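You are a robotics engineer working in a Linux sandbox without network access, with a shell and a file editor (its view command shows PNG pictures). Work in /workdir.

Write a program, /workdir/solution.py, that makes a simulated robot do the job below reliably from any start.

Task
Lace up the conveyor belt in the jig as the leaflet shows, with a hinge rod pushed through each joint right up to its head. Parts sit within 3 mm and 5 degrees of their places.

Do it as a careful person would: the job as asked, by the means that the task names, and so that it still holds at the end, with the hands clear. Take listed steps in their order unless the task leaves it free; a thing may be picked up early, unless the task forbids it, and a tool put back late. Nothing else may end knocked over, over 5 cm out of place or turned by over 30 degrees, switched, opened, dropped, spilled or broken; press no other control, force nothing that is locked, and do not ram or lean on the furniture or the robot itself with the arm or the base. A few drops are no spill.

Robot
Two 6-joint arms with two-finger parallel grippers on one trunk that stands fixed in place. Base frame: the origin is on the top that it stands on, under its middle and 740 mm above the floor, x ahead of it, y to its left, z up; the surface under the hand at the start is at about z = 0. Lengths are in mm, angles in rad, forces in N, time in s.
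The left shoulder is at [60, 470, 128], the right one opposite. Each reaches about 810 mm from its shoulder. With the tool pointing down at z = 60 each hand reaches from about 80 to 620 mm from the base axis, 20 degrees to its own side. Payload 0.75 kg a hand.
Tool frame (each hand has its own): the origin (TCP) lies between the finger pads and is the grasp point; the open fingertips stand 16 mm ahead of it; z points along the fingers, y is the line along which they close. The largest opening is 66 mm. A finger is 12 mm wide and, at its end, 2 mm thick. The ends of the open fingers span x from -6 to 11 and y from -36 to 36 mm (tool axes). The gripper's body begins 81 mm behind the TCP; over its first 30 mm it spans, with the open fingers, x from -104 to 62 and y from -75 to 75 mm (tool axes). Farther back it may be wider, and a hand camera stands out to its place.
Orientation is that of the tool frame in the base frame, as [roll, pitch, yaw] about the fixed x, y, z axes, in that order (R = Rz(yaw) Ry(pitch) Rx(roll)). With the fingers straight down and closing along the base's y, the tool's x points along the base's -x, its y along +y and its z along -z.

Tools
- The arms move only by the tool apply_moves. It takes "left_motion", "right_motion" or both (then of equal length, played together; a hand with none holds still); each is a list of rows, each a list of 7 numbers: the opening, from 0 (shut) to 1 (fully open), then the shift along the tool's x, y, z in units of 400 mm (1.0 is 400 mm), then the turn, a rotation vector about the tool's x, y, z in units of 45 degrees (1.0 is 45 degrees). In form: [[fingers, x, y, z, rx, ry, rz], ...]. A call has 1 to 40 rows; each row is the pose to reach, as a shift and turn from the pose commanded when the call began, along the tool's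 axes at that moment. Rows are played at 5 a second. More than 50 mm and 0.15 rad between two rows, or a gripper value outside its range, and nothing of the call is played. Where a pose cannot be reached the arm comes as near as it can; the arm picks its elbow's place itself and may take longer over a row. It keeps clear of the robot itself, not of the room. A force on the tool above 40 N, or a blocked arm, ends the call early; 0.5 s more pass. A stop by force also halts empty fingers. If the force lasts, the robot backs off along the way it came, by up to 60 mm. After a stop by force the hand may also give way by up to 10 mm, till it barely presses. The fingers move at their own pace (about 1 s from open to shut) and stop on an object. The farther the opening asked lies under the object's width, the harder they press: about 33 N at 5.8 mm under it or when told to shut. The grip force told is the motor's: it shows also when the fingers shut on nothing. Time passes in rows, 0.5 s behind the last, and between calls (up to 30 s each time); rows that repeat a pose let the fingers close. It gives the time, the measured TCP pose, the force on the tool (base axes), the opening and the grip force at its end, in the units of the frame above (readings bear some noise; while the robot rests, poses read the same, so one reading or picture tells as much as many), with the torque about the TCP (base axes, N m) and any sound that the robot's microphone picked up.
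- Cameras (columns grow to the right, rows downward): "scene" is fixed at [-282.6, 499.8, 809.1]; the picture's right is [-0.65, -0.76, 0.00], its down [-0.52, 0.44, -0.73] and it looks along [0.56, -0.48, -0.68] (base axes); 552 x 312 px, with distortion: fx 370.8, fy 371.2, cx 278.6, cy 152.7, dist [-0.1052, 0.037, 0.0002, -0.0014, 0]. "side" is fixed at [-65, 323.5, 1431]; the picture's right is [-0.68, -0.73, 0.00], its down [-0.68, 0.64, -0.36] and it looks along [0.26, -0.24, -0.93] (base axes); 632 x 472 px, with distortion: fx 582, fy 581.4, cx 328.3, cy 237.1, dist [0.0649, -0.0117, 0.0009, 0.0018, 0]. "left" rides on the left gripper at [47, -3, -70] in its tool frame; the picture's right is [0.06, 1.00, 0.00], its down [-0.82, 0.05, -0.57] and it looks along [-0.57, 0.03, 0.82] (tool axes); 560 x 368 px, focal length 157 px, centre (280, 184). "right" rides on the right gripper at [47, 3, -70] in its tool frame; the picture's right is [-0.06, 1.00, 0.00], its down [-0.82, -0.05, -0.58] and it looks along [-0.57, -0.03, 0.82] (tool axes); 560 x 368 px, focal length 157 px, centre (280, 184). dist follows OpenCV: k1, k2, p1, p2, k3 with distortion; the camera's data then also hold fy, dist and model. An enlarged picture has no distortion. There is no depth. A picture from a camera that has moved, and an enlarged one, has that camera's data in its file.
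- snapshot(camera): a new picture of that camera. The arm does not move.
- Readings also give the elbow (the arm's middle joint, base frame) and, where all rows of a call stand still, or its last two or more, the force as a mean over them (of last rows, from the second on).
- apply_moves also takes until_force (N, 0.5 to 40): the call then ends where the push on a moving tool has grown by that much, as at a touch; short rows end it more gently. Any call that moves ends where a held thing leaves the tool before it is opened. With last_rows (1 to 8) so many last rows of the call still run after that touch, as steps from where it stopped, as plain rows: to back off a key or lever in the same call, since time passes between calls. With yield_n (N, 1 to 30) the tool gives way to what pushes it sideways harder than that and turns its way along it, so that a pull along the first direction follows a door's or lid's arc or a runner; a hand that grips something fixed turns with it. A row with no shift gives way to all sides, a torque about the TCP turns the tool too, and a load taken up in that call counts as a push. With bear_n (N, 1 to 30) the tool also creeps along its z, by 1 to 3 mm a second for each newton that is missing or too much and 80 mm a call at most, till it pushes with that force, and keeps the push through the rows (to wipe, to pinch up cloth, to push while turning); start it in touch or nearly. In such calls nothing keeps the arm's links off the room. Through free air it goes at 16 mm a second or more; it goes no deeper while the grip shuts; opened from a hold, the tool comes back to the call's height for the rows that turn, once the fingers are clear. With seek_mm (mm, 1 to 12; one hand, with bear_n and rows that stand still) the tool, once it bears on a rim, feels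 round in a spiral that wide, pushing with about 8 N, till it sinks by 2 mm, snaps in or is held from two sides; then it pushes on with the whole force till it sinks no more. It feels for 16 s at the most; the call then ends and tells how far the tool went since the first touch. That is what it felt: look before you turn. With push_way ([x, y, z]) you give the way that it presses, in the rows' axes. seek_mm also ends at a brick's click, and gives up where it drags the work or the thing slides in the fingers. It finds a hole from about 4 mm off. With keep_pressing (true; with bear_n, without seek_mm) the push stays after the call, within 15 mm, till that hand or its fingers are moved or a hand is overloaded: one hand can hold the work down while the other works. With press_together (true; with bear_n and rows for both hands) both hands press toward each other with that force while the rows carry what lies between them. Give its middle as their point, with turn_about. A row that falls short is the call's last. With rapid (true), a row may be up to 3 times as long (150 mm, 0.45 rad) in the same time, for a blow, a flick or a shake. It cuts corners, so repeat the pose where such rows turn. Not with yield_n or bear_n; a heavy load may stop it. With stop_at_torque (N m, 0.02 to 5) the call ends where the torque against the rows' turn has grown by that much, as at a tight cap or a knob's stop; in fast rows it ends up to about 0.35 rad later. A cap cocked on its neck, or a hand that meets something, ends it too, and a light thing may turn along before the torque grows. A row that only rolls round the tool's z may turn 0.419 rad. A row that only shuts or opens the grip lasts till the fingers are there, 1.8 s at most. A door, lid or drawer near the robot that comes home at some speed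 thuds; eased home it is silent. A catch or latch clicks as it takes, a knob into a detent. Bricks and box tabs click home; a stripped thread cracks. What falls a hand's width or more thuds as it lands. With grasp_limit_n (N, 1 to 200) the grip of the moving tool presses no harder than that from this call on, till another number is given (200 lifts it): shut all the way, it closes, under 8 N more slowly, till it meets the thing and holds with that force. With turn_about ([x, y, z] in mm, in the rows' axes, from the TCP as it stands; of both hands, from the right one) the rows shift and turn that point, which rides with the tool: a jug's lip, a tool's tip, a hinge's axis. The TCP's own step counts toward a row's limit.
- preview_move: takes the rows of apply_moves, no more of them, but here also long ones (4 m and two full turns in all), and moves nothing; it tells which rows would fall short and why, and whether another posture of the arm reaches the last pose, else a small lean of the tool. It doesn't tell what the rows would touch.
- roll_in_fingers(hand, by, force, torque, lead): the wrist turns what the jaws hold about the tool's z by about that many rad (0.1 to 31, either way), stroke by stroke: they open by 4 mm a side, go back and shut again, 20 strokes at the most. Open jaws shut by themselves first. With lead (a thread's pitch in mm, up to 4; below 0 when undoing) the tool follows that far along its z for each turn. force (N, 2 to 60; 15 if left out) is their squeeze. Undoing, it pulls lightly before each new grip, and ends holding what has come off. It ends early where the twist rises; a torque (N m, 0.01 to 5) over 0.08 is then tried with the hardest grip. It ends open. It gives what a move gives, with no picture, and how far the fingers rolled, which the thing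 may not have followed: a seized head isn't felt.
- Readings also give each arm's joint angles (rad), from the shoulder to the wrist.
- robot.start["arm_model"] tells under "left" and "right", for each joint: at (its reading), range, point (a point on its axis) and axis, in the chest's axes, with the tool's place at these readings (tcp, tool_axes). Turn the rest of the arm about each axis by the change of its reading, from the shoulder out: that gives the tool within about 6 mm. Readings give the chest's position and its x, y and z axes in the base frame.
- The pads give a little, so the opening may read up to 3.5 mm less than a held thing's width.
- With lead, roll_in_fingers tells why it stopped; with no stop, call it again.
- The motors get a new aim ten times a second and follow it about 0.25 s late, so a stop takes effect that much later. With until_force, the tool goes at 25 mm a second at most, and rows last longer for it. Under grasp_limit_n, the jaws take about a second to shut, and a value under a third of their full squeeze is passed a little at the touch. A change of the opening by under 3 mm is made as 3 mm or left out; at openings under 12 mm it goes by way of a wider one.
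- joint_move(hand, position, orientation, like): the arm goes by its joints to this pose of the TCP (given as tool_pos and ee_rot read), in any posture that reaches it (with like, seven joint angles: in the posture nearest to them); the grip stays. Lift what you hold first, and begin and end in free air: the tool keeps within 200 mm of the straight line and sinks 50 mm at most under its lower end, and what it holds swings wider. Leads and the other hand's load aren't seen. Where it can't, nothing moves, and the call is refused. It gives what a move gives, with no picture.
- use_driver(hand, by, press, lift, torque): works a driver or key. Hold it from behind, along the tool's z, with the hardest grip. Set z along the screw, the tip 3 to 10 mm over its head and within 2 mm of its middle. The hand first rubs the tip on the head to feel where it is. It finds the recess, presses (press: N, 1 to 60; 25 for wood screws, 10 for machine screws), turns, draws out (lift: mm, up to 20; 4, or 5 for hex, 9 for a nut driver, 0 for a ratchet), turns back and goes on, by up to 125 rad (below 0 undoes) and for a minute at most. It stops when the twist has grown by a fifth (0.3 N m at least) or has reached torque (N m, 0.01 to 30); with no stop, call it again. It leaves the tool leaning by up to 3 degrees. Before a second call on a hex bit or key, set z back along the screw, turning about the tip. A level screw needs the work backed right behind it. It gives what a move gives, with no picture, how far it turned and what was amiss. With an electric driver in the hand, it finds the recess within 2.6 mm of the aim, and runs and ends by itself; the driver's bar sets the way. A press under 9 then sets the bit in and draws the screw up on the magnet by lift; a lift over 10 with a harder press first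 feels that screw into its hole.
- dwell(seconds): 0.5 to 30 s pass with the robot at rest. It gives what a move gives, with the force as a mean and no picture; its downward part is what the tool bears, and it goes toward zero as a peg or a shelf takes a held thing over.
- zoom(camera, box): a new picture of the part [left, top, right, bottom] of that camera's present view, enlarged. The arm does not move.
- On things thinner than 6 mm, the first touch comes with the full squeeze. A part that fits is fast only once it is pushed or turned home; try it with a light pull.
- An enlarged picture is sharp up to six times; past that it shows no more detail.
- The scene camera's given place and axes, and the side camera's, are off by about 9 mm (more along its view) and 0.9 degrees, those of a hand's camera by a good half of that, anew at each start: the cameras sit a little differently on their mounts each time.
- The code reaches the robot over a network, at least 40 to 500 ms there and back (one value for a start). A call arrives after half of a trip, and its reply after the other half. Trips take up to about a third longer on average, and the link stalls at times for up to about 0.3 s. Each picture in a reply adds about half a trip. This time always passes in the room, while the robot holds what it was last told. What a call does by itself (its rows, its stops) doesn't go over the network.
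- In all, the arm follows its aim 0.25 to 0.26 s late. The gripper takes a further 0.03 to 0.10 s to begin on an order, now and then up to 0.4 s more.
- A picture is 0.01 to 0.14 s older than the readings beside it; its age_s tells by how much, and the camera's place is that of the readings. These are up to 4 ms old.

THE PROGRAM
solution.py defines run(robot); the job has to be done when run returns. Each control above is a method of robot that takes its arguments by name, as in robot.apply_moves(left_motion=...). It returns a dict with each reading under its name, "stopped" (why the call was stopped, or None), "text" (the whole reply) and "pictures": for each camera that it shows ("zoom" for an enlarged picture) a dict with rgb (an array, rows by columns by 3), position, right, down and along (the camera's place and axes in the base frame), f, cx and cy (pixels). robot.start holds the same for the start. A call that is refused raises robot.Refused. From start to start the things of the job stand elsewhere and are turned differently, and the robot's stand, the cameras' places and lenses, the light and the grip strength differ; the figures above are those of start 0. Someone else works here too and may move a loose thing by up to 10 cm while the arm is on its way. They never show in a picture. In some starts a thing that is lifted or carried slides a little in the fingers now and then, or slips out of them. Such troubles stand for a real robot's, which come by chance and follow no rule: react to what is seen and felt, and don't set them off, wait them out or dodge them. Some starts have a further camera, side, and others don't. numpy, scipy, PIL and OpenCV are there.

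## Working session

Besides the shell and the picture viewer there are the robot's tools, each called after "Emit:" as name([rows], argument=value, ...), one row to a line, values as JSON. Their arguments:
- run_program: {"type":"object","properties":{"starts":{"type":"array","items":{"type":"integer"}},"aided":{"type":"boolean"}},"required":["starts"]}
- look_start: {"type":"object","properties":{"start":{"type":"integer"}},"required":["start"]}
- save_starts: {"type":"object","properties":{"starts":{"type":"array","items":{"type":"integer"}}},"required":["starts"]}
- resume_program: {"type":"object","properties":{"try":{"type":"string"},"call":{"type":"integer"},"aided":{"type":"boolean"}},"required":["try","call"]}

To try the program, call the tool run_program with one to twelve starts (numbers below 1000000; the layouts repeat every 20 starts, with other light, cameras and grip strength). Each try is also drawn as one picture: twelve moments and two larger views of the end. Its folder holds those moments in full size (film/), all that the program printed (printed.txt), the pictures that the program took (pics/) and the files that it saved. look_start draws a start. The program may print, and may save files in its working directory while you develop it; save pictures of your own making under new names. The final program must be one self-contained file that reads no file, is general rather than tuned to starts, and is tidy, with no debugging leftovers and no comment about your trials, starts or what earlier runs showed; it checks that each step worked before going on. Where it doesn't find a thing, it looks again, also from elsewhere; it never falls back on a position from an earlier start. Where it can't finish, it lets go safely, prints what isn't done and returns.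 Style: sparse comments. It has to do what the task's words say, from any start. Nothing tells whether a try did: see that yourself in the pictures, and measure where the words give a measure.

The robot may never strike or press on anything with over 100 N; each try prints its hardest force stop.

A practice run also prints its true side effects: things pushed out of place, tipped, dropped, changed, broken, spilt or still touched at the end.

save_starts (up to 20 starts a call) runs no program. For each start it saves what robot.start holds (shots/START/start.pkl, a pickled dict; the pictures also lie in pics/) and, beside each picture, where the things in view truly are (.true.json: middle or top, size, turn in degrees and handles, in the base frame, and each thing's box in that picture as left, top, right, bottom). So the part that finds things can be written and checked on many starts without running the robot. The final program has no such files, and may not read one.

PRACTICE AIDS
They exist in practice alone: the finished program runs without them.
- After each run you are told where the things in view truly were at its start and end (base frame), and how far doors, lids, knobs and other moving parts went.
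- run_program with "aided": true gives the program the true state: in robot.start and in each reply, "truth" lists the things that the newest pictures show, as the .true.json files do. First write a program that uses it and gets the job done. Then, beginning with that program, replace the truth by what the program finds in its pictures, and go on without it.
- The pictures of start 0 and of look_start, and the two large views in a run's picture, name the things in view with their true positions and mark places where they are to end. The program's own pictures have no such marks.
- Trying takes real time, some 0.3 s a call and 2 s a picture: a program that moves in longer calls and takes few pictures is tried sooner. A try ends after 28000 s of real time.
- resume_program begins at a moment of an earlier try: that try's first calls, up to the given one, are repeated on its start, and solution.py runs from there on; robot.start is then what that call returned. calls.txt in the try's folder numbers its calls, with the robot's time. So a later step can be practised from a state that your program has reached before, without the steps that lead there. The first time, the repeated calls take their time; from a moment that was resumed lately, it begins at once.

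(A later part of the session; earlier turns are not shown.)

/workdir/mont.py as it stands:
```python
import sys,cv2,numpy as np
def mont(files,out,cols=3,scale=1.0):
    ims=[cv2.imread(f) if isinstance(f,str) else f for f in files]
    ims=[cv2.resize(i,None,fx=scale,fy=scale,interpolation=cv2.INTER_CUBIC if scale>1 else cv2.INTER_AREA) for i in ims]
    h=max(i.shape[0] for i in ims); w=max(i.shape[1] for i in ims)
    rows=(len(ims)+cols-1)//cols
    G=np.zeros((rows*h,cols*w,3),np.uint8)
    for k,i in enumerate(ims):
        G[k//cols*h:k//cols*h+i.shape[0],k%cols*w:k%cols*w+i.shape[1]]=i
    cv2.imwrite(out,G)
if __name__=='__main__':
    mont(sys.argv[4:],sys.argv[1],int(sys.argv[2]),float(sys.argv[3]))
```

```bash
cd /workdir && tail -n +200 runs/061_start1084/log.txt | cut -c1-170 | head -130; cat src/e_job.py
```

```text
  [58] call 193 l flat3:0.82/94/s0.5
seen [-27.4  -2.1   4.5  -0.4  -0.1  -0.3]
slide 2.0 [-16.7  -1.5   0.5  -0.1   0.1  -0.4]
slide on [-6.7 -1.5 -0.   0.1  0.2 -0.2]
slide home [ 0.4 -1.2 -0.3  0.   0.  -0.2]
route [67.6]
  [59] call 200 l flight4:0.99/73/s0.5 flat3:1.00/10/s0.5 flat:0.97/67/s0.8 rod:0.96/45/s2.4 rod:0.92/27/s1.9
joint 3 [ 0.1 -0.2  0. ]
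joint 4 [ 0.3 -0.6 -0.1]
grip right [ 426. -118.    0.   -0.    0.   84.] [9.5, 15] cost 4
route [71.1]
route [25.9]
  [60] call 204 r flat:0.93/185/s1.2 end0:1.00/18/s0.3 flat2:0.95/16/s0.5 flat3:0.94/16/s0.3 flight4:0.92/57/s1.1 rod:0.87/65/s3.8 rod:0.88/62/s2.0 rod:0.64/15/s1.3 rod*:
  [61] call 206 r flat:0.95/257/s1.5 rod:0.87/76/s2.8 rod:0.87/73/s1.7 rod:0.54/17/s1.0 rod*:0.49/16/s0.9
  [62] call 209 r flat:0.91/304/s1.5 rod:0.96/64/s2.7
pick err [1.  0.4 0.6] [ 426.7 -117.8   -0.1   -0.1    0.2   83.6]
width 17.5
hold 0.97 n 330 [ 0.7  0.  -0.  -0.  -0.3 -0.1] w 17.5
  [63] call 212 r rod:0.88/76/s1.3 rod:0.84/46/s0.8
route [5.6]
lookout (-28, -4, 29)
hold 0.95 n 311 [-0.   0.  -0.1  0.  -0.  -0. ] w 17.5
  [64] call 216 r flight4:0.89/92/s1.2
hover [-25.3  -5.6  29.8  -0.3  -0.4  -0.5]
hold 0.94 n 320 [ 0.   0.1  0.1  0.5 -0.3  0. ] w 17.5
  [65] call 218 r flight4:0.88/124/s1.2
hold 0.92 n 318 [ 0.2  0.4  0.3  1.6 -1.   0.5] w 17.5
  [66] call 220 r flight4:0.85/122/s0.5
seen [-27.3   1.4   8.4   1.9  -1.5   0.8]
slide 2.0 [-19.5   7.9   5.    0.6  -0.    1.1]
slide on [-16.7   9.8   4.7   0.8   0.3   1.7]
slide 4.5 [-17.7   9.3   4.3   0.4   0.1   0.8]
slide on [-15.1  11.8   4.2   0.5   0.1   1.5]
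slide 0.0 [-17.9   3.3   3.5   0.4  -0.1   0.8]
slide on [-13.4   5.6   3.7   0.4   0.1   1. ]
slide 6.5 [-16.3   9.5   3.7   0.5   0.2   0.8]
slide on [-14.5  10.7   3.7   0.4   0.1   1.3]
slide -2.5 [-18.7   1.8   3.2   0.6   0.2   1. ]
slide on [-13.    3.1   3.2   0.5   0.1   1.5]
SETBACK advance (7,) the knuckles did not mesh 
hold 0.95 n 313 [ 0.2 -0.4  2.9  3.4 -4.4 -1.8] w 17.5
  [67] call 237 r flight4:0.91/107/s1.9
route [58.]
lookout (-28, -4, 29)
hold 0.94 n 335 [-0.  -0.2  0.  -1.6  0.1 -0.1] w 17.5
  [68] call 239 r flight4:0.92/145/s0.9
hover [-27.8  -5.6  28.4  -1.7   0.4  -0.4]
hold 0.93 n 328 [ 0.   0.1 -0.  -0.1 -0.  -0. ] w 17.5
  [69] call 241 r flight4:0.81/97/s0.8
hold 0.93 n 326 [-0. -0. -0. -0. -0.  0.] w 17.5
  [70] call 243 r flight4:0.89/102/s0.5
seen [-27.8  -1.1   3.3  -0.3   0.1   0. ]
slide 2.0 [-18.1   0.4   0.9  -0.7   0.3   0.1]
slide on [-16.7   0.5   0.9  -0.8   0.5   0.5]
slide 4.5 [-22.3   0.1   0.4  -1.2   0.5   0.2]
slide on [-21.7   0.3   0.3  -1.4   0.7   0.8]
slide 0.0 [-18.2   0.6   0.8  -0.3   0.2   0.5]
slide on [-17.3   0.6   0.8  -0.5   0.6   1. ]
slide 6.5 [-23.4   0.5   0.5  -1.6   0.7   0.1]
slide on [-15.8   0.6   1.5  -1.3   0.5   0.8]
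slide -2.5 [-14.2   0.4   1.3   0.3   0.1   0.5]
slide on [-7.  -0.5  1.8  0.2 -0.2  0.8]
slide home [-1.2  0.4  1.4  0.1  0.   0.6]
route [48.2]
  [71] call 262 r flat5:0.93/74/s0.6 flight4:1.00/17/s0.4 flat3:1.00/13/s0.8 rod:0.88/20/s3.0
joint 3 [ 0.  -0.3 -0. ]
joint 4 [ 0.4 -0.6  0. ]
joint 5 [ 0.6 -0.1  0.7]
rod [ 322. -337.   25.   -0.   -0.   83.] 0.0 cost 4
route [52.7]
  [72] call 264 r rod:1.00/81/s1.0 rod:0.92/49/s1.3 rod:0.99/40/s1.6 flight4:0.91/9/s2.7 flight1:1.00/12/s1.9
way 0.99/80 0.86/71 head 1.00/18 tip 1.00/4 head 0.12/16 tip 0.54/13
  [73] call 266 r rod:0.92/77/s0.4 rod:0.91/41/s1.2 rod:1.00/34/s1.8 flight4:0.85/12/s3.7 flight1:1.00/14/s0.7
way 0.92/78 0.74/68 head 1.00/20 tip 1.00/5 head 0.06/16 tip 0.06/16
  [74] call 269 r rod:0.92/79/s0.7 rod:0.96/48/s1.2 rod:1.00/28/s1.5 flight4:0.81/13/s3.2 flight1:0.95/16/s0.6
way 0.92/79 0.70/60 head 1.00/23 tip 0.90/10 head 0.00/15 tip 0.33/18
pick err [-0.2 -1.7 -2.4] [ 322.4 -337.5   25.     0.    -0.    83. ]
width 4.5
route [42.5]
  [75] call 273 r flat3:1.00/14/s0.4 flat2:0.72/11/s0.7 flat2*:0.88/13/s0.7 flight4:1.00/14/s0.6 flat5:0.93/55/s1.2 end0:1.00/9/s0.5
joint 3 [ 0.  -0.1 -0.1]
hold 0.91 n 64 [-2.1  0.1  1.3 -0.   0.3 -0.2] w 4.5
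  [76] call 275 r rod:0.97/26/s0.8
tip [-10.   -3.2  26.9] [0, 4, -4] 0.00
hold 0.94 n 67 [-0.   0.1  0.   0.  -0.1 -0. ] w 4.5
  [77] call 277 r
mouth 1.07 -1.75 0.25
bore [-32.7   0.5   4.2]
hold 1.00 n 70 [ 0.2 -0.  -0.3 -0.  -0.1  0. ] w 4.5
  [78] call 281 r
mouth 1.16 -0.25 -0.25
aimed [-8.4  1.4 -0.4]
first [ 8.5 -0.4  0.5] [-3.4, -4.0, 0.5]
  [79] call 285 r
mouth 0.86 -7.0 -5.5
stripe 0.000
in 43 0 0 42.7 [-5.7, -6.2, -0.6] [ 0.2 -0.8 -0.6] [-0.8  0.6]
in 62 0 0 61.4 [-5.6, -6.1, -1.1] [ 0.4 -0.4 -0.9] [-0.3  0.8]
in 81 0 0 81.1 [-5.0, -7.7, -1.0] [-0.3  0.  -0.8] [0.  0.9]
in 100 0 0 99.7 [-5.2, -7.6, -0.7] [ 0.1 -0.1 -1.5] [-0.   1.5]
in 117 0 0 117.7 [-6.2, -7.4, -0.1] [-0.9 -0.5 -1.1] [-0.5  1.2]
route [39.4]
  [80] call 294 r flat3:1.00/15/s0.2 flat2:1.00/10/s0.2 flight4:1.00/15/s0.2 flat5:1.00/26/s0.6
head 18.1 y 0.5 -0.083
gap 18.075762953518634
push 55 [ 0.9 -0.6 -0.2] [-4.6, -5.9, 1.1]
push 47 [0.9 0.4 1.1] [-5.4, -6.1, -0.1]
push 3 [ 0.6 -0.7  1.3] [-5.6, -7.6, -0.5]
push -5 [ 7.2 -2.1  0.3] [-7.6, -12.7, 2.7]
route [39.6]
  [81] call 302 r flat3:1.00/15/s0.3 flat2:0.95/10/s0.6 flight4:1.00/15/s0.1 flat5:1.00/22/s0.4 end0:1.00/9/s1.0
head -0.3 y 1.0 -0.095
gap -0.2528871716446792
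rod [ 358. -342.   25.    0.    0.   83.] 0.0 cost 5
route [42.2]
  [82] call 304 r rod:0.97/80/s0.6 rod:0.95/56/s0.8 flight1:1.00/12/s1.5
way 0.97/80 0.84/71 head 1.00/18 tip 0.75/4 head 0.20/15 tip 0.15/13
  [83] call 306 r rod:0.93/79/s0.5 rod:0.96/50/s0.8 flight1:1.00/14/s0.4
way 0.93/79 0.78/68 head 1.00/20 tip 1.00/5 head 0.06/16 tip 0.57/14
  [84] call 309 r rod:0.99/85/s0.6 rod:0.94/47/s0.9 flight1:1.00/16/s0.5
way 0.99/85 0.79/66 head 1.00/23 tip 1.00/10 head 0.00/14 tip 0.47/17
pick err [ 0.9 -0.6  0.3] [ 358.5 -342.2   24.9    0.     0.    83.1]
width 4.5
route [38.2]
  [85] call 313 r flight4:1.00/14/s0.4 flat3:0.96/14/s0.4 flat5:0.97/56/s0.8 end0:1.00/10/s1.0
joint 4 [ 1.3 -0.6 -0.2]
hold 1.00 n 70 [-0.9  0.1  0.3 -0.   0.1 -0.2] w 4.5
  [86] call 315 r rod:0.97/25/s0.6
tip [-9.9 -4.  24.8] [0, 4, -4] 0.00
hold 1.00 n 68 [-0.2  0.   0.4  0.   0.1  0. ] w 4.5


# ---------------------------------------------------------------- the job

VIEWPOINTS = {"right": [(320, -400, 260, 90), (320, -210, 240, 90), (250, -330, 230, 130), (400, -300, 230, 50),
                        (330, -120, 200, 90), (200, -250, 240, 90), (400, -450, 220, 90)],
              "left": [(300, 400, 260, -90), (300, 220, 260, -90), (330, 20, 170, -180), (420, 300, 230, 0),
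                       (230, 250, 230, -170), (440, 250, 220, -90), (170, 170, 240, -90), (330, 480, 230, -40)]}
LOOK_AROUND = [(0, 0, 130, 0), (0, 0, 170, 0.9), (0, 0, 170, -0.9), (-70, 70, 170, 0), (-70, -70, 170, 0),
               (80, 0, 170, 0), (0, 0, 220, 1.6), (0, 0, 220, -1.6)]
KNUCKLE_COSTS = {9.5: 0, -28.5: 4, 47.5: 5}
LEAN_COSTS = {15: 0, 24: 3, 8: 4, 0: 8, 33: 8}
ROD_GRIP = fingers_at(ROD_GRIP_AT, 0, -4, 0, 0.17)
HOPELESS = 150.0


def knuckle_grip(y, lean, heading=np.pi):
    """Tool pose in a module's frame, astride the near knuckle at y and leaning outward by so many degrees."""
    lean = np.radians(lean)
    return shift(-22, y, 8) @ turn(1, -lean) @ fingers_at(0, 0, -4 - 3 * np.sin(lean) ** 2, heading)


def strain(*margins):
    """A cost that grows steeply as margins run out."""
    return np.sum(20 * np.exp(np.minimum(-np.array(margins) / 4, 20)) + 0.15 * np.maximum(25 - np.array(margins), 0))


class Job:
    def __init__(self, robot):
        self.robot, self.world = robot, Map()
        self.arms = {side: Arm(robot, self.world, side) for side in SIDES}
        self.belt, self.done, self.tried = {}, set(), []

    # ------------------------------------------------------------ getting about

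    def travel(self, arm, goal):
        """Goes to a pose low over whatever lies between, turning where there is room."""
        world, here, body, terrain = self.world, arm.tool(), arm.body(), self.world.terrain()
        routes, options = [[goal]], []
        for x, y in ((270, 230), (330, 330), (220, 130)):
            hub = [shift(x - T[0, 3], y * SIDES[arm.side] - T[1, 3]) @ T for T in (here, goal)]
            routes += [[hub[0], goal], [hub[1], goal], [*hub, goal]]
        for route in routes:
            path = arm.path(route, 22)
            floor = 38 if arm.held else 65
            heights = np.array([T[2, 3] + world.rise(apply(T, body), terrain, floor) for T in path])
            apart = np.maximum(abs(np.subtract.outer(*[np.arange(len(path))] * 2)) - 1, 0)
            path = [shift(z=z - T[2, 3]) @ T for z, T in zip((heights - 10 * apart).max(1), path)]
            gaps = [min(world.gap(apply(T, body), []), arm.slack(T) + 8) for T in path]
            options.append((min(gaps) - min(12, gaps[0], gaps[-1]) + 0.01 * np.mean(np.minimum(gaps, 30)), path))
            if options[-1][0] > -1:
                break
        say('route', np.round([o[0] for o in options], 1))  #D
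        arm.move(*max(options, key=lambda o: o[0])[1], goal, pace=25)

    def park(self, arm):
        s = SIDES[arm.side]
        if arm.tool()[1, 3] * s < 370 or arm.tool()[2, 3] < 200:
            self.travel(arm, fingers_at(300, 400 * s, 260, -s * np.pi / 2, -0.17))

    def use(self, side):
        for arm in self.arms.values():
            if arm.side != side:
                self.park(arm)
        return self.arms[side]

    # ------------------------------------------------------------ looking

    def look(self, arm, find=(), around=None, scale=1.0, hold=True, wanted=None):
        """Brings the map up to date from a new picture. A fallen rod is too unsure to serve as a landmark."""
        view, world = arm.picture(around, scale), self.world
        if arm.held:
            if hold:
                arm.check_hold(view)
            arm.mask_held(view)
        for thing in sorted(world.things, key=lambda t: norm(world.relative(view, t)[:3, 3])):
            unsure = thing.kind == "rod" and thing.fallen and "white" not in find
            if thing is wanted or not unsure and world.in_sight(view, thing):
                world.track(view, thing)
        if "blue" in find:
            world.discover_modules(view)
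        if "white" in find:
            world.discover_rods(view)
        shown(self, view)  #D
        return view

    def loose(self, *kinds):
        return [t for t in self.world.things if t.kind in kinds and t.slot is None]

    def member(self, k):
        return self.belt[k] if k else self.world.jig

    def slot(self, k):
        return self.world.pose(self.member(k - 1)) @ shift(-PITCH)

    def bore(self, k):
        return self.world.pose(self.member(k - 1)) @ BORE

    def tour(self, side):
        """Takes the open hand to one viewpoint after another."""
        for x, y, z, heading in VIEWPOINTS[side]:
            arm = self.use(side)
            arm.opening = OPEN
            self.travel(arm, fingers_at(x, y, z, np.radians(heading), -0.2))
            yield arm

    def search(self, side, enough, at_least=0):
        if not self.arms[side].held and (at_least or not enough()):
            for n, arm in enumerate(self.tour(side), 1):
                self.look(arm, find=("blue", "white") if side == "right" else ("blue",))
                if n >= at_least and enough():
                    break
        return enough()

    def survey(self):
        for arm in self.arms.values():
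            arm.synchronise()
        for side, arm in self.arms.items():
            if not (arm.calibrate() or any(arm.calibrate() for _ in self.tour(side))):
                raise Setback(f"the {side} camera cannot make out its fingers")
        self.search("right", lambda: len(self.loose("rod")) >= 5, 2)
        self.search("left", lambda: self.world.jig and len(self.loose("flat")) > 2 and len(self.loose("flight")) > 1, 3)
        say('map', *[f'{t.kind}{desc(self.world.pose(t))[[0, 1, 5]].round()}{t.fin:.0f}' for t in self.world.things])  #D
        if not self.world.jig:
            raise Setback("the jig was not found")

    def look_for(self, arm, colour, place):
        """Looks round a place for a part that fell or vanished there."""
        known, heading = list(self.world.things), heading_of(arm.tool())
        self.world.falls[colour].append(place)
        arm.move(shift(z=max(1, 120 - arm.tool()[2, 3])) @ arm.tool(), pace=15)
        arm.opening = OPEN
        for x, y, z, spin in LOOK_AROUND:
            wish = flat(*place[:2], 0, heading + spin) @ fingers_at(20 + x, y, z, 0)
            outward = wrist_of(wish, arm.side)[:2]
            nearer = (shift(*-back * outward / norm(outward)) @ wish for back in (0, 35, 70, 105))
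            goal = next((T for T in nearer if min(arm.slack(T), self.world.gap(apply(T, arm.body()), [])) > 0), None)
            if goal is not None:
                self.travel(arm, goal)
                self.look(arm, find=(colour,))
                if any(thing not in known for thing in self.world.things):
                    say('found', *[f'{t.kind}{desc(self.world.pose(t)).round()}' for t in self.world.things if t not in known])  #D
                    return

    def confirm(self, arm, thing):
        world, kind, known = self.world, thing.kind, list(self.world.things)
        view = self.look(arm, find=("blue",) * (kind != "rod"), wanted=thing)
        if thing.seen is not view:
            doubtful = [t for t in world.things if t is thing or t.kind == kind == "rod" and t.seen is not view]
            world.things = [t for t in world.things if t not in doubtful]
            if all(t in known for t in world.things):
                self.look_for(arm, thing.colour, world.middle(thing))
            raise Setback("the part is no longer where it was")
        if thing.kind != kind:
            raise Setback("the module is of the other kind")
        if kind == "rod" and world.reverse(view, thing):
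            raise Setback("the rod lies the other way round")

    def reach_for(self, arm, thing, grip):
        """Comes down on a thing in steps, with a look after each; aslant if a fin leans over the grip."""
        def above(z):
            T = self.world.pose(thing)
            up = T[2, :3] * [thing.kind != "flight" or T[2, 0] * grip[0, 3] > 0, 1, 1]
            return T @ shift(*z * up / norm(up)) @ grip

        for side in (45, -45, 0) if thing.fallen else (0,):
            if not side or arm.slack(above(62) @ shift(y=side)) > 0:
                self.travel(arm, above(62) @ shift(y=side))
                self.confirm(arm, thing)
        arm.move(above(22), pace=10)
        self.confirm(arm, thing)
        for _ in range(2):
            arm.move(above(8), pace=5)
            arm.move(above(0), pace=4, learn=0.3)
            self.confirm(arm, thing)
            say('pick err', (inv(above(0)) @ arm.tool())[:3, 3], desc(self.world.pose(thing)))  #D
            if norm(arm.tool()[:3, 3] - above(0)[:3, 3]) < 3:
                return
        raise Setback("the hand did not come down on the part")

    # ------------------------------------------------------------ modules
< truncated lines 312-468 >
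....member(k - 1).pinned]
        for _ in range(5):
            seen = self.sight_last(arm)
            gapes = {k: self.gape(k) if seen or k < last else np.inf for k in joints_left}
            gap = max(gapes.values())
            if gap < 1.8:
                return
            if gap == np.inf:
                for k in range(max(gapes, key=gapes.get), last + 1):
                    self.belt.pop(k).slot = None
                    self.done.discard(("module", k))
                raise Setback("a module does not lie in its place")
            self.shove(arm, self.slot(last), gap)
            for k in joints_left:
                self.expect_in_place(k)
        raise Setback("the joints do not close")

    def take_up_slack(self):
        """The hinges have play, which adds up along the belt; a belt that has crept out is pushed together."""
        arm, count = self.use("left"), len(self.belt)
        if not self.sight_last(arm):
            raise Setback("the end of the belt cannot be made out")
        T = self.world.pose(self.belt[count])
        stretch = -(inv(self.world.pose(self.world.jig)) @ T)[0, 3] - PITCH * count
        say('stretch', f'{-stretch:.1f}')  #D
        if stretch > 0:
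            self.shove(arm, T @ shift(1), 1)

    def set_aside(self, arm):
        """Lays the held module on a free spot of the table, as nearly upright as the hand allows."""
        world, module, terrain, options = self.world, arm.held, self.world.terrain(), []
        palm = apply(inv(arm.hold), PALM)
        roll = next((r for r in np.arange(0, 2.1, 0.1) if apply(resting(module.kind, r), palm)[:, 2].min() > 12), 0)
        rest, origin = resting(module.kind, roll), arm.origin[:2, 3]
        for spot in [origin] + [np.array(p) for p in product(range(130, 480, 40), range(0, 450, 40))]:
            if world.gap(np.r_[spot, 8][None], terrain) > 30:
                for yaw in heading_of(arm.origin) + np.radians(np.arange(0, 360, 30)):
                    T = flat(*spot, 0, yaw) @ rest @ inv(arm.hold)
                    if arm.slack(T) > 0:
                        margins = (arm.slack(T), world.gap(apply(T, hand_points(36)), terrain),
                                   world.gap(apply(flat(*spot, 0, yaw), SLAB), terrain) - 8 - 20 * roll)
                        awkward = 0.03 * (norm(spot - origin) + 1.5 * norm(spot - [300, 230])) + 4 * abs(np.sin(yaw))
                        options.append((strain(*margins) + awkward, T))
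        if not options:
            raise Setback("there is no free spot for the module")
        goal = min(options, key=lambda o: o[0])[1]
        say('aside', np.degrees(roll), desc(goal @ arm.hold).round())  #D
        self.lay_down(arm, goal)
        if roll > 0.15:
            world.things.remove(module)
            self.look_for(arm, "blue", world.middle(module))

    def lay_down(self, arm, goal):
        thing = arm.held
        self.travel(arm, shift(z=40) @ goal)
        self.look(arm, hold=False)
        arm.move(shift(z=10) @ goal, pace=8)
        arm.move(shift(z=0.5) @ goal, pace=4, learn=0)
        self.world.put(thing, goal @ arm.hold, spread((5, 5, 0.3), (0.003, 0.003, 0.05)))
        self.world.things.append(thing)
        arm.release(34)
        back = arm.tool() @ shift(z=-15)
        arm.move(back, shift(z=35) @ back, pace=8)

    def add_module(self, k):
        kind = "flight" if k in FLIGHT_SLOTS else "flat"
        arm = next((arm for arm in self.arms.values() if arm.held and arm.held.kind != "rod"), None)
        if k not in self.belt:
            arm = self.use((arm or self.pick_module(k, kind)).side)
            view = self.look(arm)
            grip = inv(arm.hold)
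            askew = grip[0, 0] < 0.75 or abs(grip[1, 1]) < 0.993 or self.strain_in_jig(arm, k, grip) > HOPELESS / 2
            if askew or arm.held.kind != kind or any(map(self.world.on_jig, self.loose("flat", "flight"))):
                self.set_aside(arm)
                raise Setback("the module had to be laid aside first")
            self.place_module(arm, k, view)
        self.close_up(arm or self.use("left"))

    # ------------------------------------------------------------ rods

    def in_bore(self, k, T):
        x, y, z = apply(inv(self.bore(k)) @ T, [ROD_LENGTH, 0, 0])
        return x > 0 and np.hypot(y, z) < 6

    def tip(self, arm, k):
        """Where the held rod's tip is, in the frame of bore k."""
        return apply(inv(self.bore(k)) @ arm.tool() @ arm.hold, [ROD_LENGTH, 0, 0])

    def tip_at(self, arm, k, x, y=0.0, z=0.0):
        return self.bore(k) @ shift(x - ROD_LENGTH, y, z) @ inv(arm.hold)

    def pick_rod(self, arm, k):
        world, options = self.world, []
        if not self.search("right", lambda: self.loose("rod")):
            raise Setback("no rod was found")
        started = [rod for rod in self.loose("rod") if self.in_bore(k, world.pose(rod))]
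        for rod, roll in product(started or self.loose("rod"), np.arange(-4, 5) * 0.18):
            T, in_the_way = world.pose(rod) @ turn(0, roll) @ ROD_GRIP, rod.fallen and world.on_jig(rod)
            opening, hand = 30, apply(T, hand_points(30))
            if in_the_way:  # a fin may stand close by, while the fingertips may touch what the rod lies on
                opening, hand = 15, apply(T, hand_points(15, gap=2.0))
                hand = hand[hand[:, 2] > T[2, 3] - 7]
            room = world.gap(hand, world.terrain(rod))
            cost = strain(arm.slack(T) - 3, room) + (20 + 200 * (T[2, 3] < 27)) * abs(roll)
            if cost < HOPELESS and not (in_the_way and room < -1.5):
                cost += 0.02 * abs(apply(inv(self.bore(k)), world.middle(rod))[1]) - 80 * in_the_way
                options.append((cost + 20 * len(rod.approaches) + 15 * rod.approaches.count(roll), rod, roll, opening))
        if not options:
            world.things = [thing for thing in world.things if thing not in self.loose("rod")]
            raise Setback("no rod can be taken safely")
        _, rod, roll, arm.opening = min(options, key=lambda o: o[0])
        rod.approaches.append(roll)
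        say('rod', desc(world.pose(rod)).round(), roll, f'cost {_:.0f}')  #D
        self.reach_for(arm, rod, turn(0, roll) @ ROD_GRIP)
        arm.grasp(rod, world.pose(rod) @ turn(0, roll), 2, 7)
        if not started:
            arm.move(shift(z=20) @ arm.tool(), pace=8)

    def start_rod(self, arm, k):
        """Steers the held rod's tip into the bore, watching both through the slit between the fingers."""
        at, module = partial(self.tip_at, arm, k), self.member(k - 1)

        def sight():
            return self.look(arm, around=apply(arm.hold, [55, 0, 0]), scale=2.5)

        def hidden(*tip):
            """The share of the bore's surroundings that the fingers would hide."""
            around = view.paint(inv(at(*tip) @ arm.mount) @ self.bore(k), [barrel((0, 10))])
            return np.sum(around & view.paint(inv(arm.mount), finger_parts(arm.width))) / max(around.sum(), 1)

        self.travel(arm, at(160, 0, 66))
        self.look(arm, hold=False)
        if self.gape(k) > 3:
            self.done.discard(("module", len(self.belt)))
            raise Setback("the joint is not closed")
        arm.move(at(-10, 0, 66), at(-10, 0, 22), pace=20)
        view = sight()
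        asides = sorted(range(-24, 25, 4), key=lambda y: hidden(-30, y, 5) + 0.012 * abs(y))[:3]
        say('tip', self.tip(arm, k), asides, f'{hidden(-9, 0, 0):.2f}')  #D
        for _ in range(4):
            for y in asides:
                arm.move(at(-42, y, 12), at(-30, y, 5), pace=6)
                if self.world.sight_bore(sight(), module):
                    break
            else:
                raise Setback("the bore cannot be made out")
            say('bore', self.tip(arm, k))  #D
            for x, z in ((-22, 2), (-15, 0.5), (-9, 0)):
                arm.move(at(x, 0, z), pace=3)
            if hidden(-9, 0, 0) < 0.35:
                self.world.sight_bore(sight(), module)
            say('aimed', self.tip(arm, k))  #D
            if norm(self.tip(arm, k)[1:]) < 3:
                arm.move(at(-3), pace=3)
                arm.move(at(8), pace=3, learn=0)
                say('first', self.tip(arm, k), REPLIES[-1][2]['right_ft_force'])  #D
            if self.tip(arm, k)[0] > 4.5:
                arm.move(at(22), pace=5, learn=0)
                view = arm.picture(apply(arm.hold, [55, 0, 0]), 2.5)
                shown(self, view)  #D
                if view.threaded(inv(self.world.camera(view)) @ self.bore(k)):
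                    return
                arm.move(at(-10), pace=5, learn=0)
            say('REAIM')  #D
        arm.move(at(-25, 0, 5), pace=6, learn=0)
        raise Setback("the rod's tip did not find the bore")

    def feed_rod(self, arm, k):
        """Feeds the held rod in as far as the fingers can go, wiggling it where it sticks."""
        def depth():
            return self.tip(arm, k)[0]

        at, rod = partial(self.tip_at, arm, k), arm.held
        try:
            for x in (x for x in (24, 43, 62, 81, 100, 117) if x > depth() + 6):
                for y, z in ((0, 0), (1, 1.5), (-1.5, 0.5), (2.5, 0.5), (0, -1.5), (0, 2.5)):
                    arm.move(at(x, y, z + 0.017 * x), pace=5, learn=0)
                    say('in', x, y, z, f'{depth():.1f}', REPLIES[-1][2]['right_ft_force'], (inv(at(x)) @ arm.tool())[:3, 3], apply(inv(self.bore(k)) @ arm.tool() @ arm.hold, [15, 0, 0])[1:])  #D
                    if depth() > x - 5:
                        break
                    arm.move(at(depth() - 6), pace=4, learn=0)
                else:
                    raise Setback("the rod did not go in")
        except Setback:
            if not arm.dropped():
                arm.move(at(-25), pace=6, learn=0)
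            else:
                self.world.put(rod, self.bore(k) @ shift(depth() - ROD_LENGTH), spread((6, 1, 3), (0.001, 0.025, 0.01)))
                self.world.things.append(rod)
                rod.fallen = False
                arm.release(26)
            raise
        arm.release(26)
        self.member(k - 1).pinned = True
        arm.move(shift(z=25) @ arm.tool(), pace=8, learn=0.3)

    def seat_rod(self, arm, k):
        """Pushes the rod home with shut fingers until its head is seen to touch the belt."""
        def behind(gap, z=0.0):
            return self.bore(k) @ fingers_at(-HEAD - 5 - gap, aside, z - 2, 0, 0.17)

        for press, allowed in ((5, 0.8), (8, 1.0), (5, 1.0), (11, 1.3), (5, 1.3), (None, 1.6)):
            for member in self.belt.values():
                self.world.loosen(member, spread((0.7, 0.7, 0.05), (0, 0, 0.005)))
            arm.opening = 0
            self.travel(arm, self.bore(k) @ fingers_at(25, 0, 62, 0, 0.05))
            view = self.look(arm, around=(inv(arm.tool()) @ self.bore(k))[:3, 3], scale=2.2)
            gap, aside = view.head(inv(self.world.camera(view)) @ self.bore(k)) or (np.inf, 0)
            shown(self, view); say('gap', gap)  #D
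            if gap < allowed:
                return
            if press is None:
                raise Setback("the rod is not seen to be in up to its head")
            if gap == np.inf:
                arm.doubt()
            gap = gap if gap < 12 else 42
            arm.move(behind(gap + 22, 62), behind(gap + 22, 3), pace=12)
            for back in (gap + 13, gap + 5, 3, -press):
                arm.move(behind(back), pace=4, learn=0.7 * (back > gap + 3))
                say('push', round(back), (inv(behind(back)) @ arm.tool())[:3, 3], REPLIES[-1][2]['right_ft_force'])  #D
            arm.move(behind(10), behind(10, 35), pace=7, learn=0)

    def add_rod(self, k):
        arm = self.use("right")
        if not self.member(k - 1).pinned:
            if not arm.held:
                self.pick_rod(arm, k)
            if not self.in_bore(k, arm.tool() @ arm.hold):
                self.start_rod(arm, k)
            self.feed_rod(arm, k)
        self.seat_rod(arm, k)

    # ------------------------------------------------------------ the whole

    def advance(self, count):
        """Does the leaflet's first steps, as far as they are not done or have come undone."""
        for what, k in LEAFLET[:count]:
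            if (what, k) not in self.done:
                (self.add_module if what == "module" else self.add_rod)(k)
                self.done.add((what, k))
        self.tried.clear()

    def finish(self):
        """Later steps may have jogged the belt, so it is pushed together and each head is checked again."""
        self.advance(len(LEAFLET))
        self.take_up_slack()
        for k in sorted(self.belt):
            self.done.remove(("rod", k))
            self.add_rod(k)
            self.done.add(("rod", k))

    def recover(self, patience=2):
        """Gets the hands clear after a setback. A part is laid down once its grip has failed too often."""
        for arm in self.arms.values():
            thing, dropped = arm.held, arm.dropped()
            if dropped:
                place, arm.held, self.tried = apply(arm.tool() @ arm.hold, thing.middle), None, self.tried[:-1]
            if arm.tool()[2, 3] < 110:
                arm.move(shift(z=40) @ arm.tool(), pace=10)
            arm.synchronise()
            arm.doubt()
            arm.failures += 1
            if dropped:
                self.look_for(arm, thing.colour, place)
            elif thing and arm.failures > patience and thing.kind == "rod":
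                self.lay_down(self.use(arm.side), arm.origin @ inv(arm.hold))
            elif thing and arm.failures > patience:
                self.set_aside(self.use(arm.side))
            if thing and not arm.held and self.belt and not self.member(len(self.belt) - 1).pinned:
                self.done.discard(("module", len(self.belt)))

    def attempt(self, action, *args):
        for tries in range(14):
            try:
                if tries:
                    self.recover()
                action(*args)
                return True
            except (Setback, self.robot.Refused, ValueError) as trouble:
                print(f"Setback: {trouble}")
                say('SETBACK', action.__name__, args, trouble, traceback.format_exc() * isinstance(trouble, ValueError))  #D
        return False

    def leave(self):
        self.recover(patience=0)
        for arm in self.arms.values():
            arm.opening = OPEN
            self.park(arm)


def run(robot):
    job = Job(robot)
    laced = job.attempt(job.survey) and all(job.attempt(job.advance, count + 1) for count in range(len(LEAFLET)))
    checked = laced and job.attempt(job.finish)
    clear = job.attempt(job.leave)
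    missing = [f"{what} {k}" for what, k in LEAFLET if (what, k) not in job.done]
    missing += [name for name, done in (("the last check", checked), ("clearing the hands", clear)) if not done]
    print("Not done: " + ", ".join(missing) if missing else "The belt is laced.")
```

```bash
cd /workdir && sed -n 178,345p src/e_job.py; ls runs/061_start1084 | head -20
```

```text
                return
        raise Setback("the hand did not come down on the part")

    # ------------------------------------------------------------ modules

    def strain_in_jig(self, arm, k, grip):
        poses, terrain = [self.slot(k) @ shift(x, 0, z) @ grip for x, z in ((3, 0), (-31, 3))], self.world.terrain()
        return strain(min(map(arm.slack, poses)), min(self.world.gap(apply(T, PALM), terrain) for T in poses))

    def grips(self, module, arms, costs):
        """Ways to take a module, each with its cost; costs gives that of the grip itself, for an arm."""
        terrain = self.world.terrain(module)
        for (arm, *style), cost in costs.items():
            for flip in (np.eye(4), HALF_TURN):
                T = self.world.pose(module) @ flip @ knuckle_grip(*style)
                if arm in arms and T[2, 2] < -0.4 and arm.slack(T) > -6 and (style[1] or module.kind == "flat"):
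                    margins = (min(arm.slack(T), arm.slack(shift(z=60) @ T) + 8), apply(T, PALM)[:, 2].min() - 6,
                               self.world.gap(apply(T, hand_points(36)), terrain))
                    again = sum(a == b for old in self.tried for a, b in zip(old, (arm, *style)))
                    yield cost + strain(*margins) + 3 * again, module, arm, flip, style

    def choose_grip(self, modules, k, kind):
        """A grip that serves in the jig as well; failing that, one with which the module can be laid out better."""
        arms, options = [arm for arm in self.arms.values() if not arm.held], []
        direct = {(arm, y, lean): a + b + 4 * (arm.side == "right") + self.strain_in_jig(arm, k, knuckle_grip(y, lean))
                  for arm, (y, a), (lean, b) in product(arms, KNUCKLE_COSTS.items(), LEAN_COSTS.items())}
        for module in modules:
            if module.kind == kind and self.world.pose(module)[2, 2] > 0.75:
                options += self.grips(module, arms, direct)
        if min((o[0] for o in options), default=np.inf) > 50:
            aside = {(arm, y, lean, heading): 50 + a + 0.4 * abs(lean - 15) + 10 * (arm.side == "right")
                     for arm, (y, a) in product(arms, KNUCKLE_COSTS.items())
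                     for lean, heading in product(range(0, 181, 10), (np.pi, 0))}
            for module in modules:
                options += self.grips(module, arms, aside)
        best = min(options, key=lambda o: o[0], default=[np.inf])
        if best[0] > HOPELESS + 50:
            raise Setback("no module can be taken safely")
        say('grip', best[2].side, desc(self.world.pose(best[1]) @ best[3]).round(), best[4], f'cost {best[0]:.0f}')  #D
        return best[1:]

    def pick_module(self, k, kind):
        world = self.world
        if not any(self.search(side, lambda: self.loose(kind)) for side in ("left", "right")):
            raise Setback(f"no {kind} module was found")
        in_the_way = [module for module in self.loose("flat", "flight") if world.on_jig(module)]
        module, arm, flip, style = self.choose_grip(in_the_way or self.loose(kind), k, kind)
        self.tried.append((arm, *style))
        self.use(arm.side).opening = 36
        self.reach_for(arm, module, flip @ knuckle_grip(*style))
        arm.grasp(module, world.pose(module) @ flip, 14, 20)
        self.draw_clear(arm)
        arm.move(shift(z=30) @ arm.tool(), pace=8)
        return arm

    def draw_clear(self, arm):
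        """Slides the held module out from the jig, under whose rim it may lie."""
        J = self.world.pose(self.world.jig)
        points = apply(inv(J) @ arm.tool() @ arm.hold, SLAB)
        low = points[points[:, 2] < -9]
        moves = (far * way for far in range(0, 60, 4) for way in np.array([[0, 1, 0], [0, -1, 0], [-1, 0, 0]]))
        clear = (move for move in moves if not len(low) or box_gap(low + move, [-237, -82, -60], [55, 89, 60]) > 8)
        move = next(clear, np.zeros(3))
        if move.any():
            say('draw clear', move)  #D
            arm.move(shift(*J[:3, :3] @ move + [0, 0, 1]) @ arm.tool(), pace=4, learn=0)

    @staticmethod
    def lookouts(arm, view):
        """Places over a slot from which the belt's end shows past the held module, which may hide much of it."""
        def merit(place):
            M = inv(arm.mount) @ arm.hold @ inv(shift(*place)) @ shift(PITCH)
            points, _, weights = view.outline(M, SHAPES["end"], view.hidden)
            return min(weights[points[:, 0] < 0].sum(), 60) - 0.1 * abs(place[0] + 28)

        for y, z in ((-4, 29), (-4, 42), (50, 35), (-4, 70)):
            yield max(((x, y, z) for x in range(-52, 0, 4)), key=merit)

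    def place_module(self, arm, k, view):
        """Sets the held module on the plate and slides it along the fence into mesh."""
        world, module, last = self.world, arm.held, self.member(k - 1)

        def at(x, y, z):
            return self.slot(k) @ shift(x, y, z) @ inv(arm.hold)

        def offset():
            return twist(inv(self.slot(k)) @ arm.tool() @ arm.hold) * [1, 1, 1, 57.3, 57.3, 57.3]  #D
            return (inv(self.slot(k)) @ arm.tool() @ arm.hold)[:3, 3]

        for place in self.lookouts(arm, view):
            self.travel(arm, at(*place))
            say('lookout', place)  #D
            if self.look(arm, wanted=last) is last.seen:
                break
            say('hover, unseen', offset())  #D
            world.loosen(last, spread((2, 2, 0.1), (0, 0, 0.015)))
        else:
            raise Setback("the end of the belt cannot be made out")
        say('hover', offset())  #D
        arm.move(at(-29, -4, 24), at(-31, -3, 6), pace=8)
        self.look(arm)
        arm.move(at(-25, -0.5, 3), pace=3)
        self.look(arm)
        say('seen', offset())  #D
        for y in (2.0, 4.5, 0.0, 6.5, -2.5):
            arm.move(at(-20, y, 1), at(-10, y, 0), pace=2.5, learn=0)
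            say('slide', f'{y:.1f}', offset())  #D
            y = min(y, offset()[1] + 0.7)
            arm.move(at(-4, y, 0), pace=2.5, learn=0)
            say('slide on', offset())  #D
            if offset()[0] > -13:
                break
            arm.move(at(-26, -0.5, 2), pace=4, learn=0)
        else:
            raise Setback("the knuckles did not mesh")
        arm.move(at(3, y, 0), pace=2.5, learn=0)
        say('slide home', offset())  #D
        arm.release(32)
        module.slot, module.fallen, self.belt[k] = k, False, module
        world.things.append(module)
        self.expect_in_place(k)
        arm.move(shift(-1, 0, 20) @ arm.tool(), pace=8, learn=0.3)

    def expect_in_place(self, k):
        doubt = spread((3, 1.5, 0.2), (0.003, 0.003, 0.03))
        self.world.put(self.belt[k], self.slot(k), doubt, beside=self.member(k - 1))

    def gape(self, k):
        """How far joint k stands open at its wider end; infinite if it is out of mesh."""
        x, y, _, _, _, yaw = twist(inv(self.slot(k)) @ self.world.pose(self.belt[k]))
        say('joint', k, np.round([x, y, np.degrees(yaw)], 1))  #D
        return HALF_LENGTH * abs(yaw) - x if x > -13 and abs(y) < 4.5 and abs(yaw) < 0.13 else np.inf

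    def behind_belt(self, arm, T, x, z=0.0):
        """Tool pose whose shut fingers touch the back of a last module at T, once it has moved on by x."""
        grip = min((knuckle_grip(y, lean) for y, lean in product(KNUCKLE_COSTS, (15, 8, 0))),
                   key=lambda grip: self.strain_in_jig(arm, len(self.belt), grip) + 0.1 * abs(grip[1, 3]))
        return T @ shift(x - 11, 0, 2 + z) @ grip

    def sight_last(self, arm):
        last = self.belt[len(self.belt)]
        for x, z in ((8, 70), (-7, 95), (-22, 120)):
            arm.opening = 32
            self.travel(arm, self.behind_belt(arm, self.slot(last.slot), x, z))
            if self.look(arm) is last.seen:
                return True
            self.world.loosen(last, spread((5, 3, 0), (0, 0, 0.05)))
        return False

    def shove(self, arm, T, gap):
        """Pushes the last module, which stands so far short of T, a little past there."""
        arm.opening = 0
        arm.move(*(self.behind_belt(arm, T, -gap - 7, z) for z in (25, 0)), pace=8)
        arm.move(self.behind_belt(arm, T, 9), pace=3, learn=0)
        say('shove', (inv(self.behind_belt(arm, T, 0)) @ arm.tool())[:3, 3], REPLIES[-1][2][arm.side + '_ft_force'])  #D
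        arm.move(self.behind_belt(arm, T, -4), pace=4, learn=0)

    def close_up(self, arm):
        """Checks the joints that have no rod yet, and pushes them shut from behind if they gape."""
        last = len(self.belt)
        joints_left = [k for k in sorted(self.belt) if not self.member(k - 1).pinned]
        for _ in range(5):
            seen = self.sight_last(arm)
            gapes = {k: self.gape(k) if seen or k < last else np.inf for k in joints_left}
            gap = max(gapes.values())
            if gap < 1.8:
                return
            if gap == np.inf:
calls.txt
film
film.png
log.txt
pics
printed.txt
rec.pkl
solution.py
v003.jpg
v004.jpg
v005.jpg
v006.jpg
v007.jpg
v008.jpg
v009.jpg
v010.jpg
v011.jpg
v012.jpg
v013.jpg
v014.jpg
```

```bash
cd /workdir && python mont.py /tmp/m.png 3 0.9 runs/061_start1084/v064.jpg runs/061_start1084/v065.jpg runs/061_start1084/v066.jpg runs/061_start1084/v067.jpg runs/061_start1084/v069.jpg runs/061_start1084/v070.jpg; ls -la /tmp/m.png
```

```text
-rw-r--r-- 1 agent agent 1203903 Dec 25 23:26 /tmp/m.png
```

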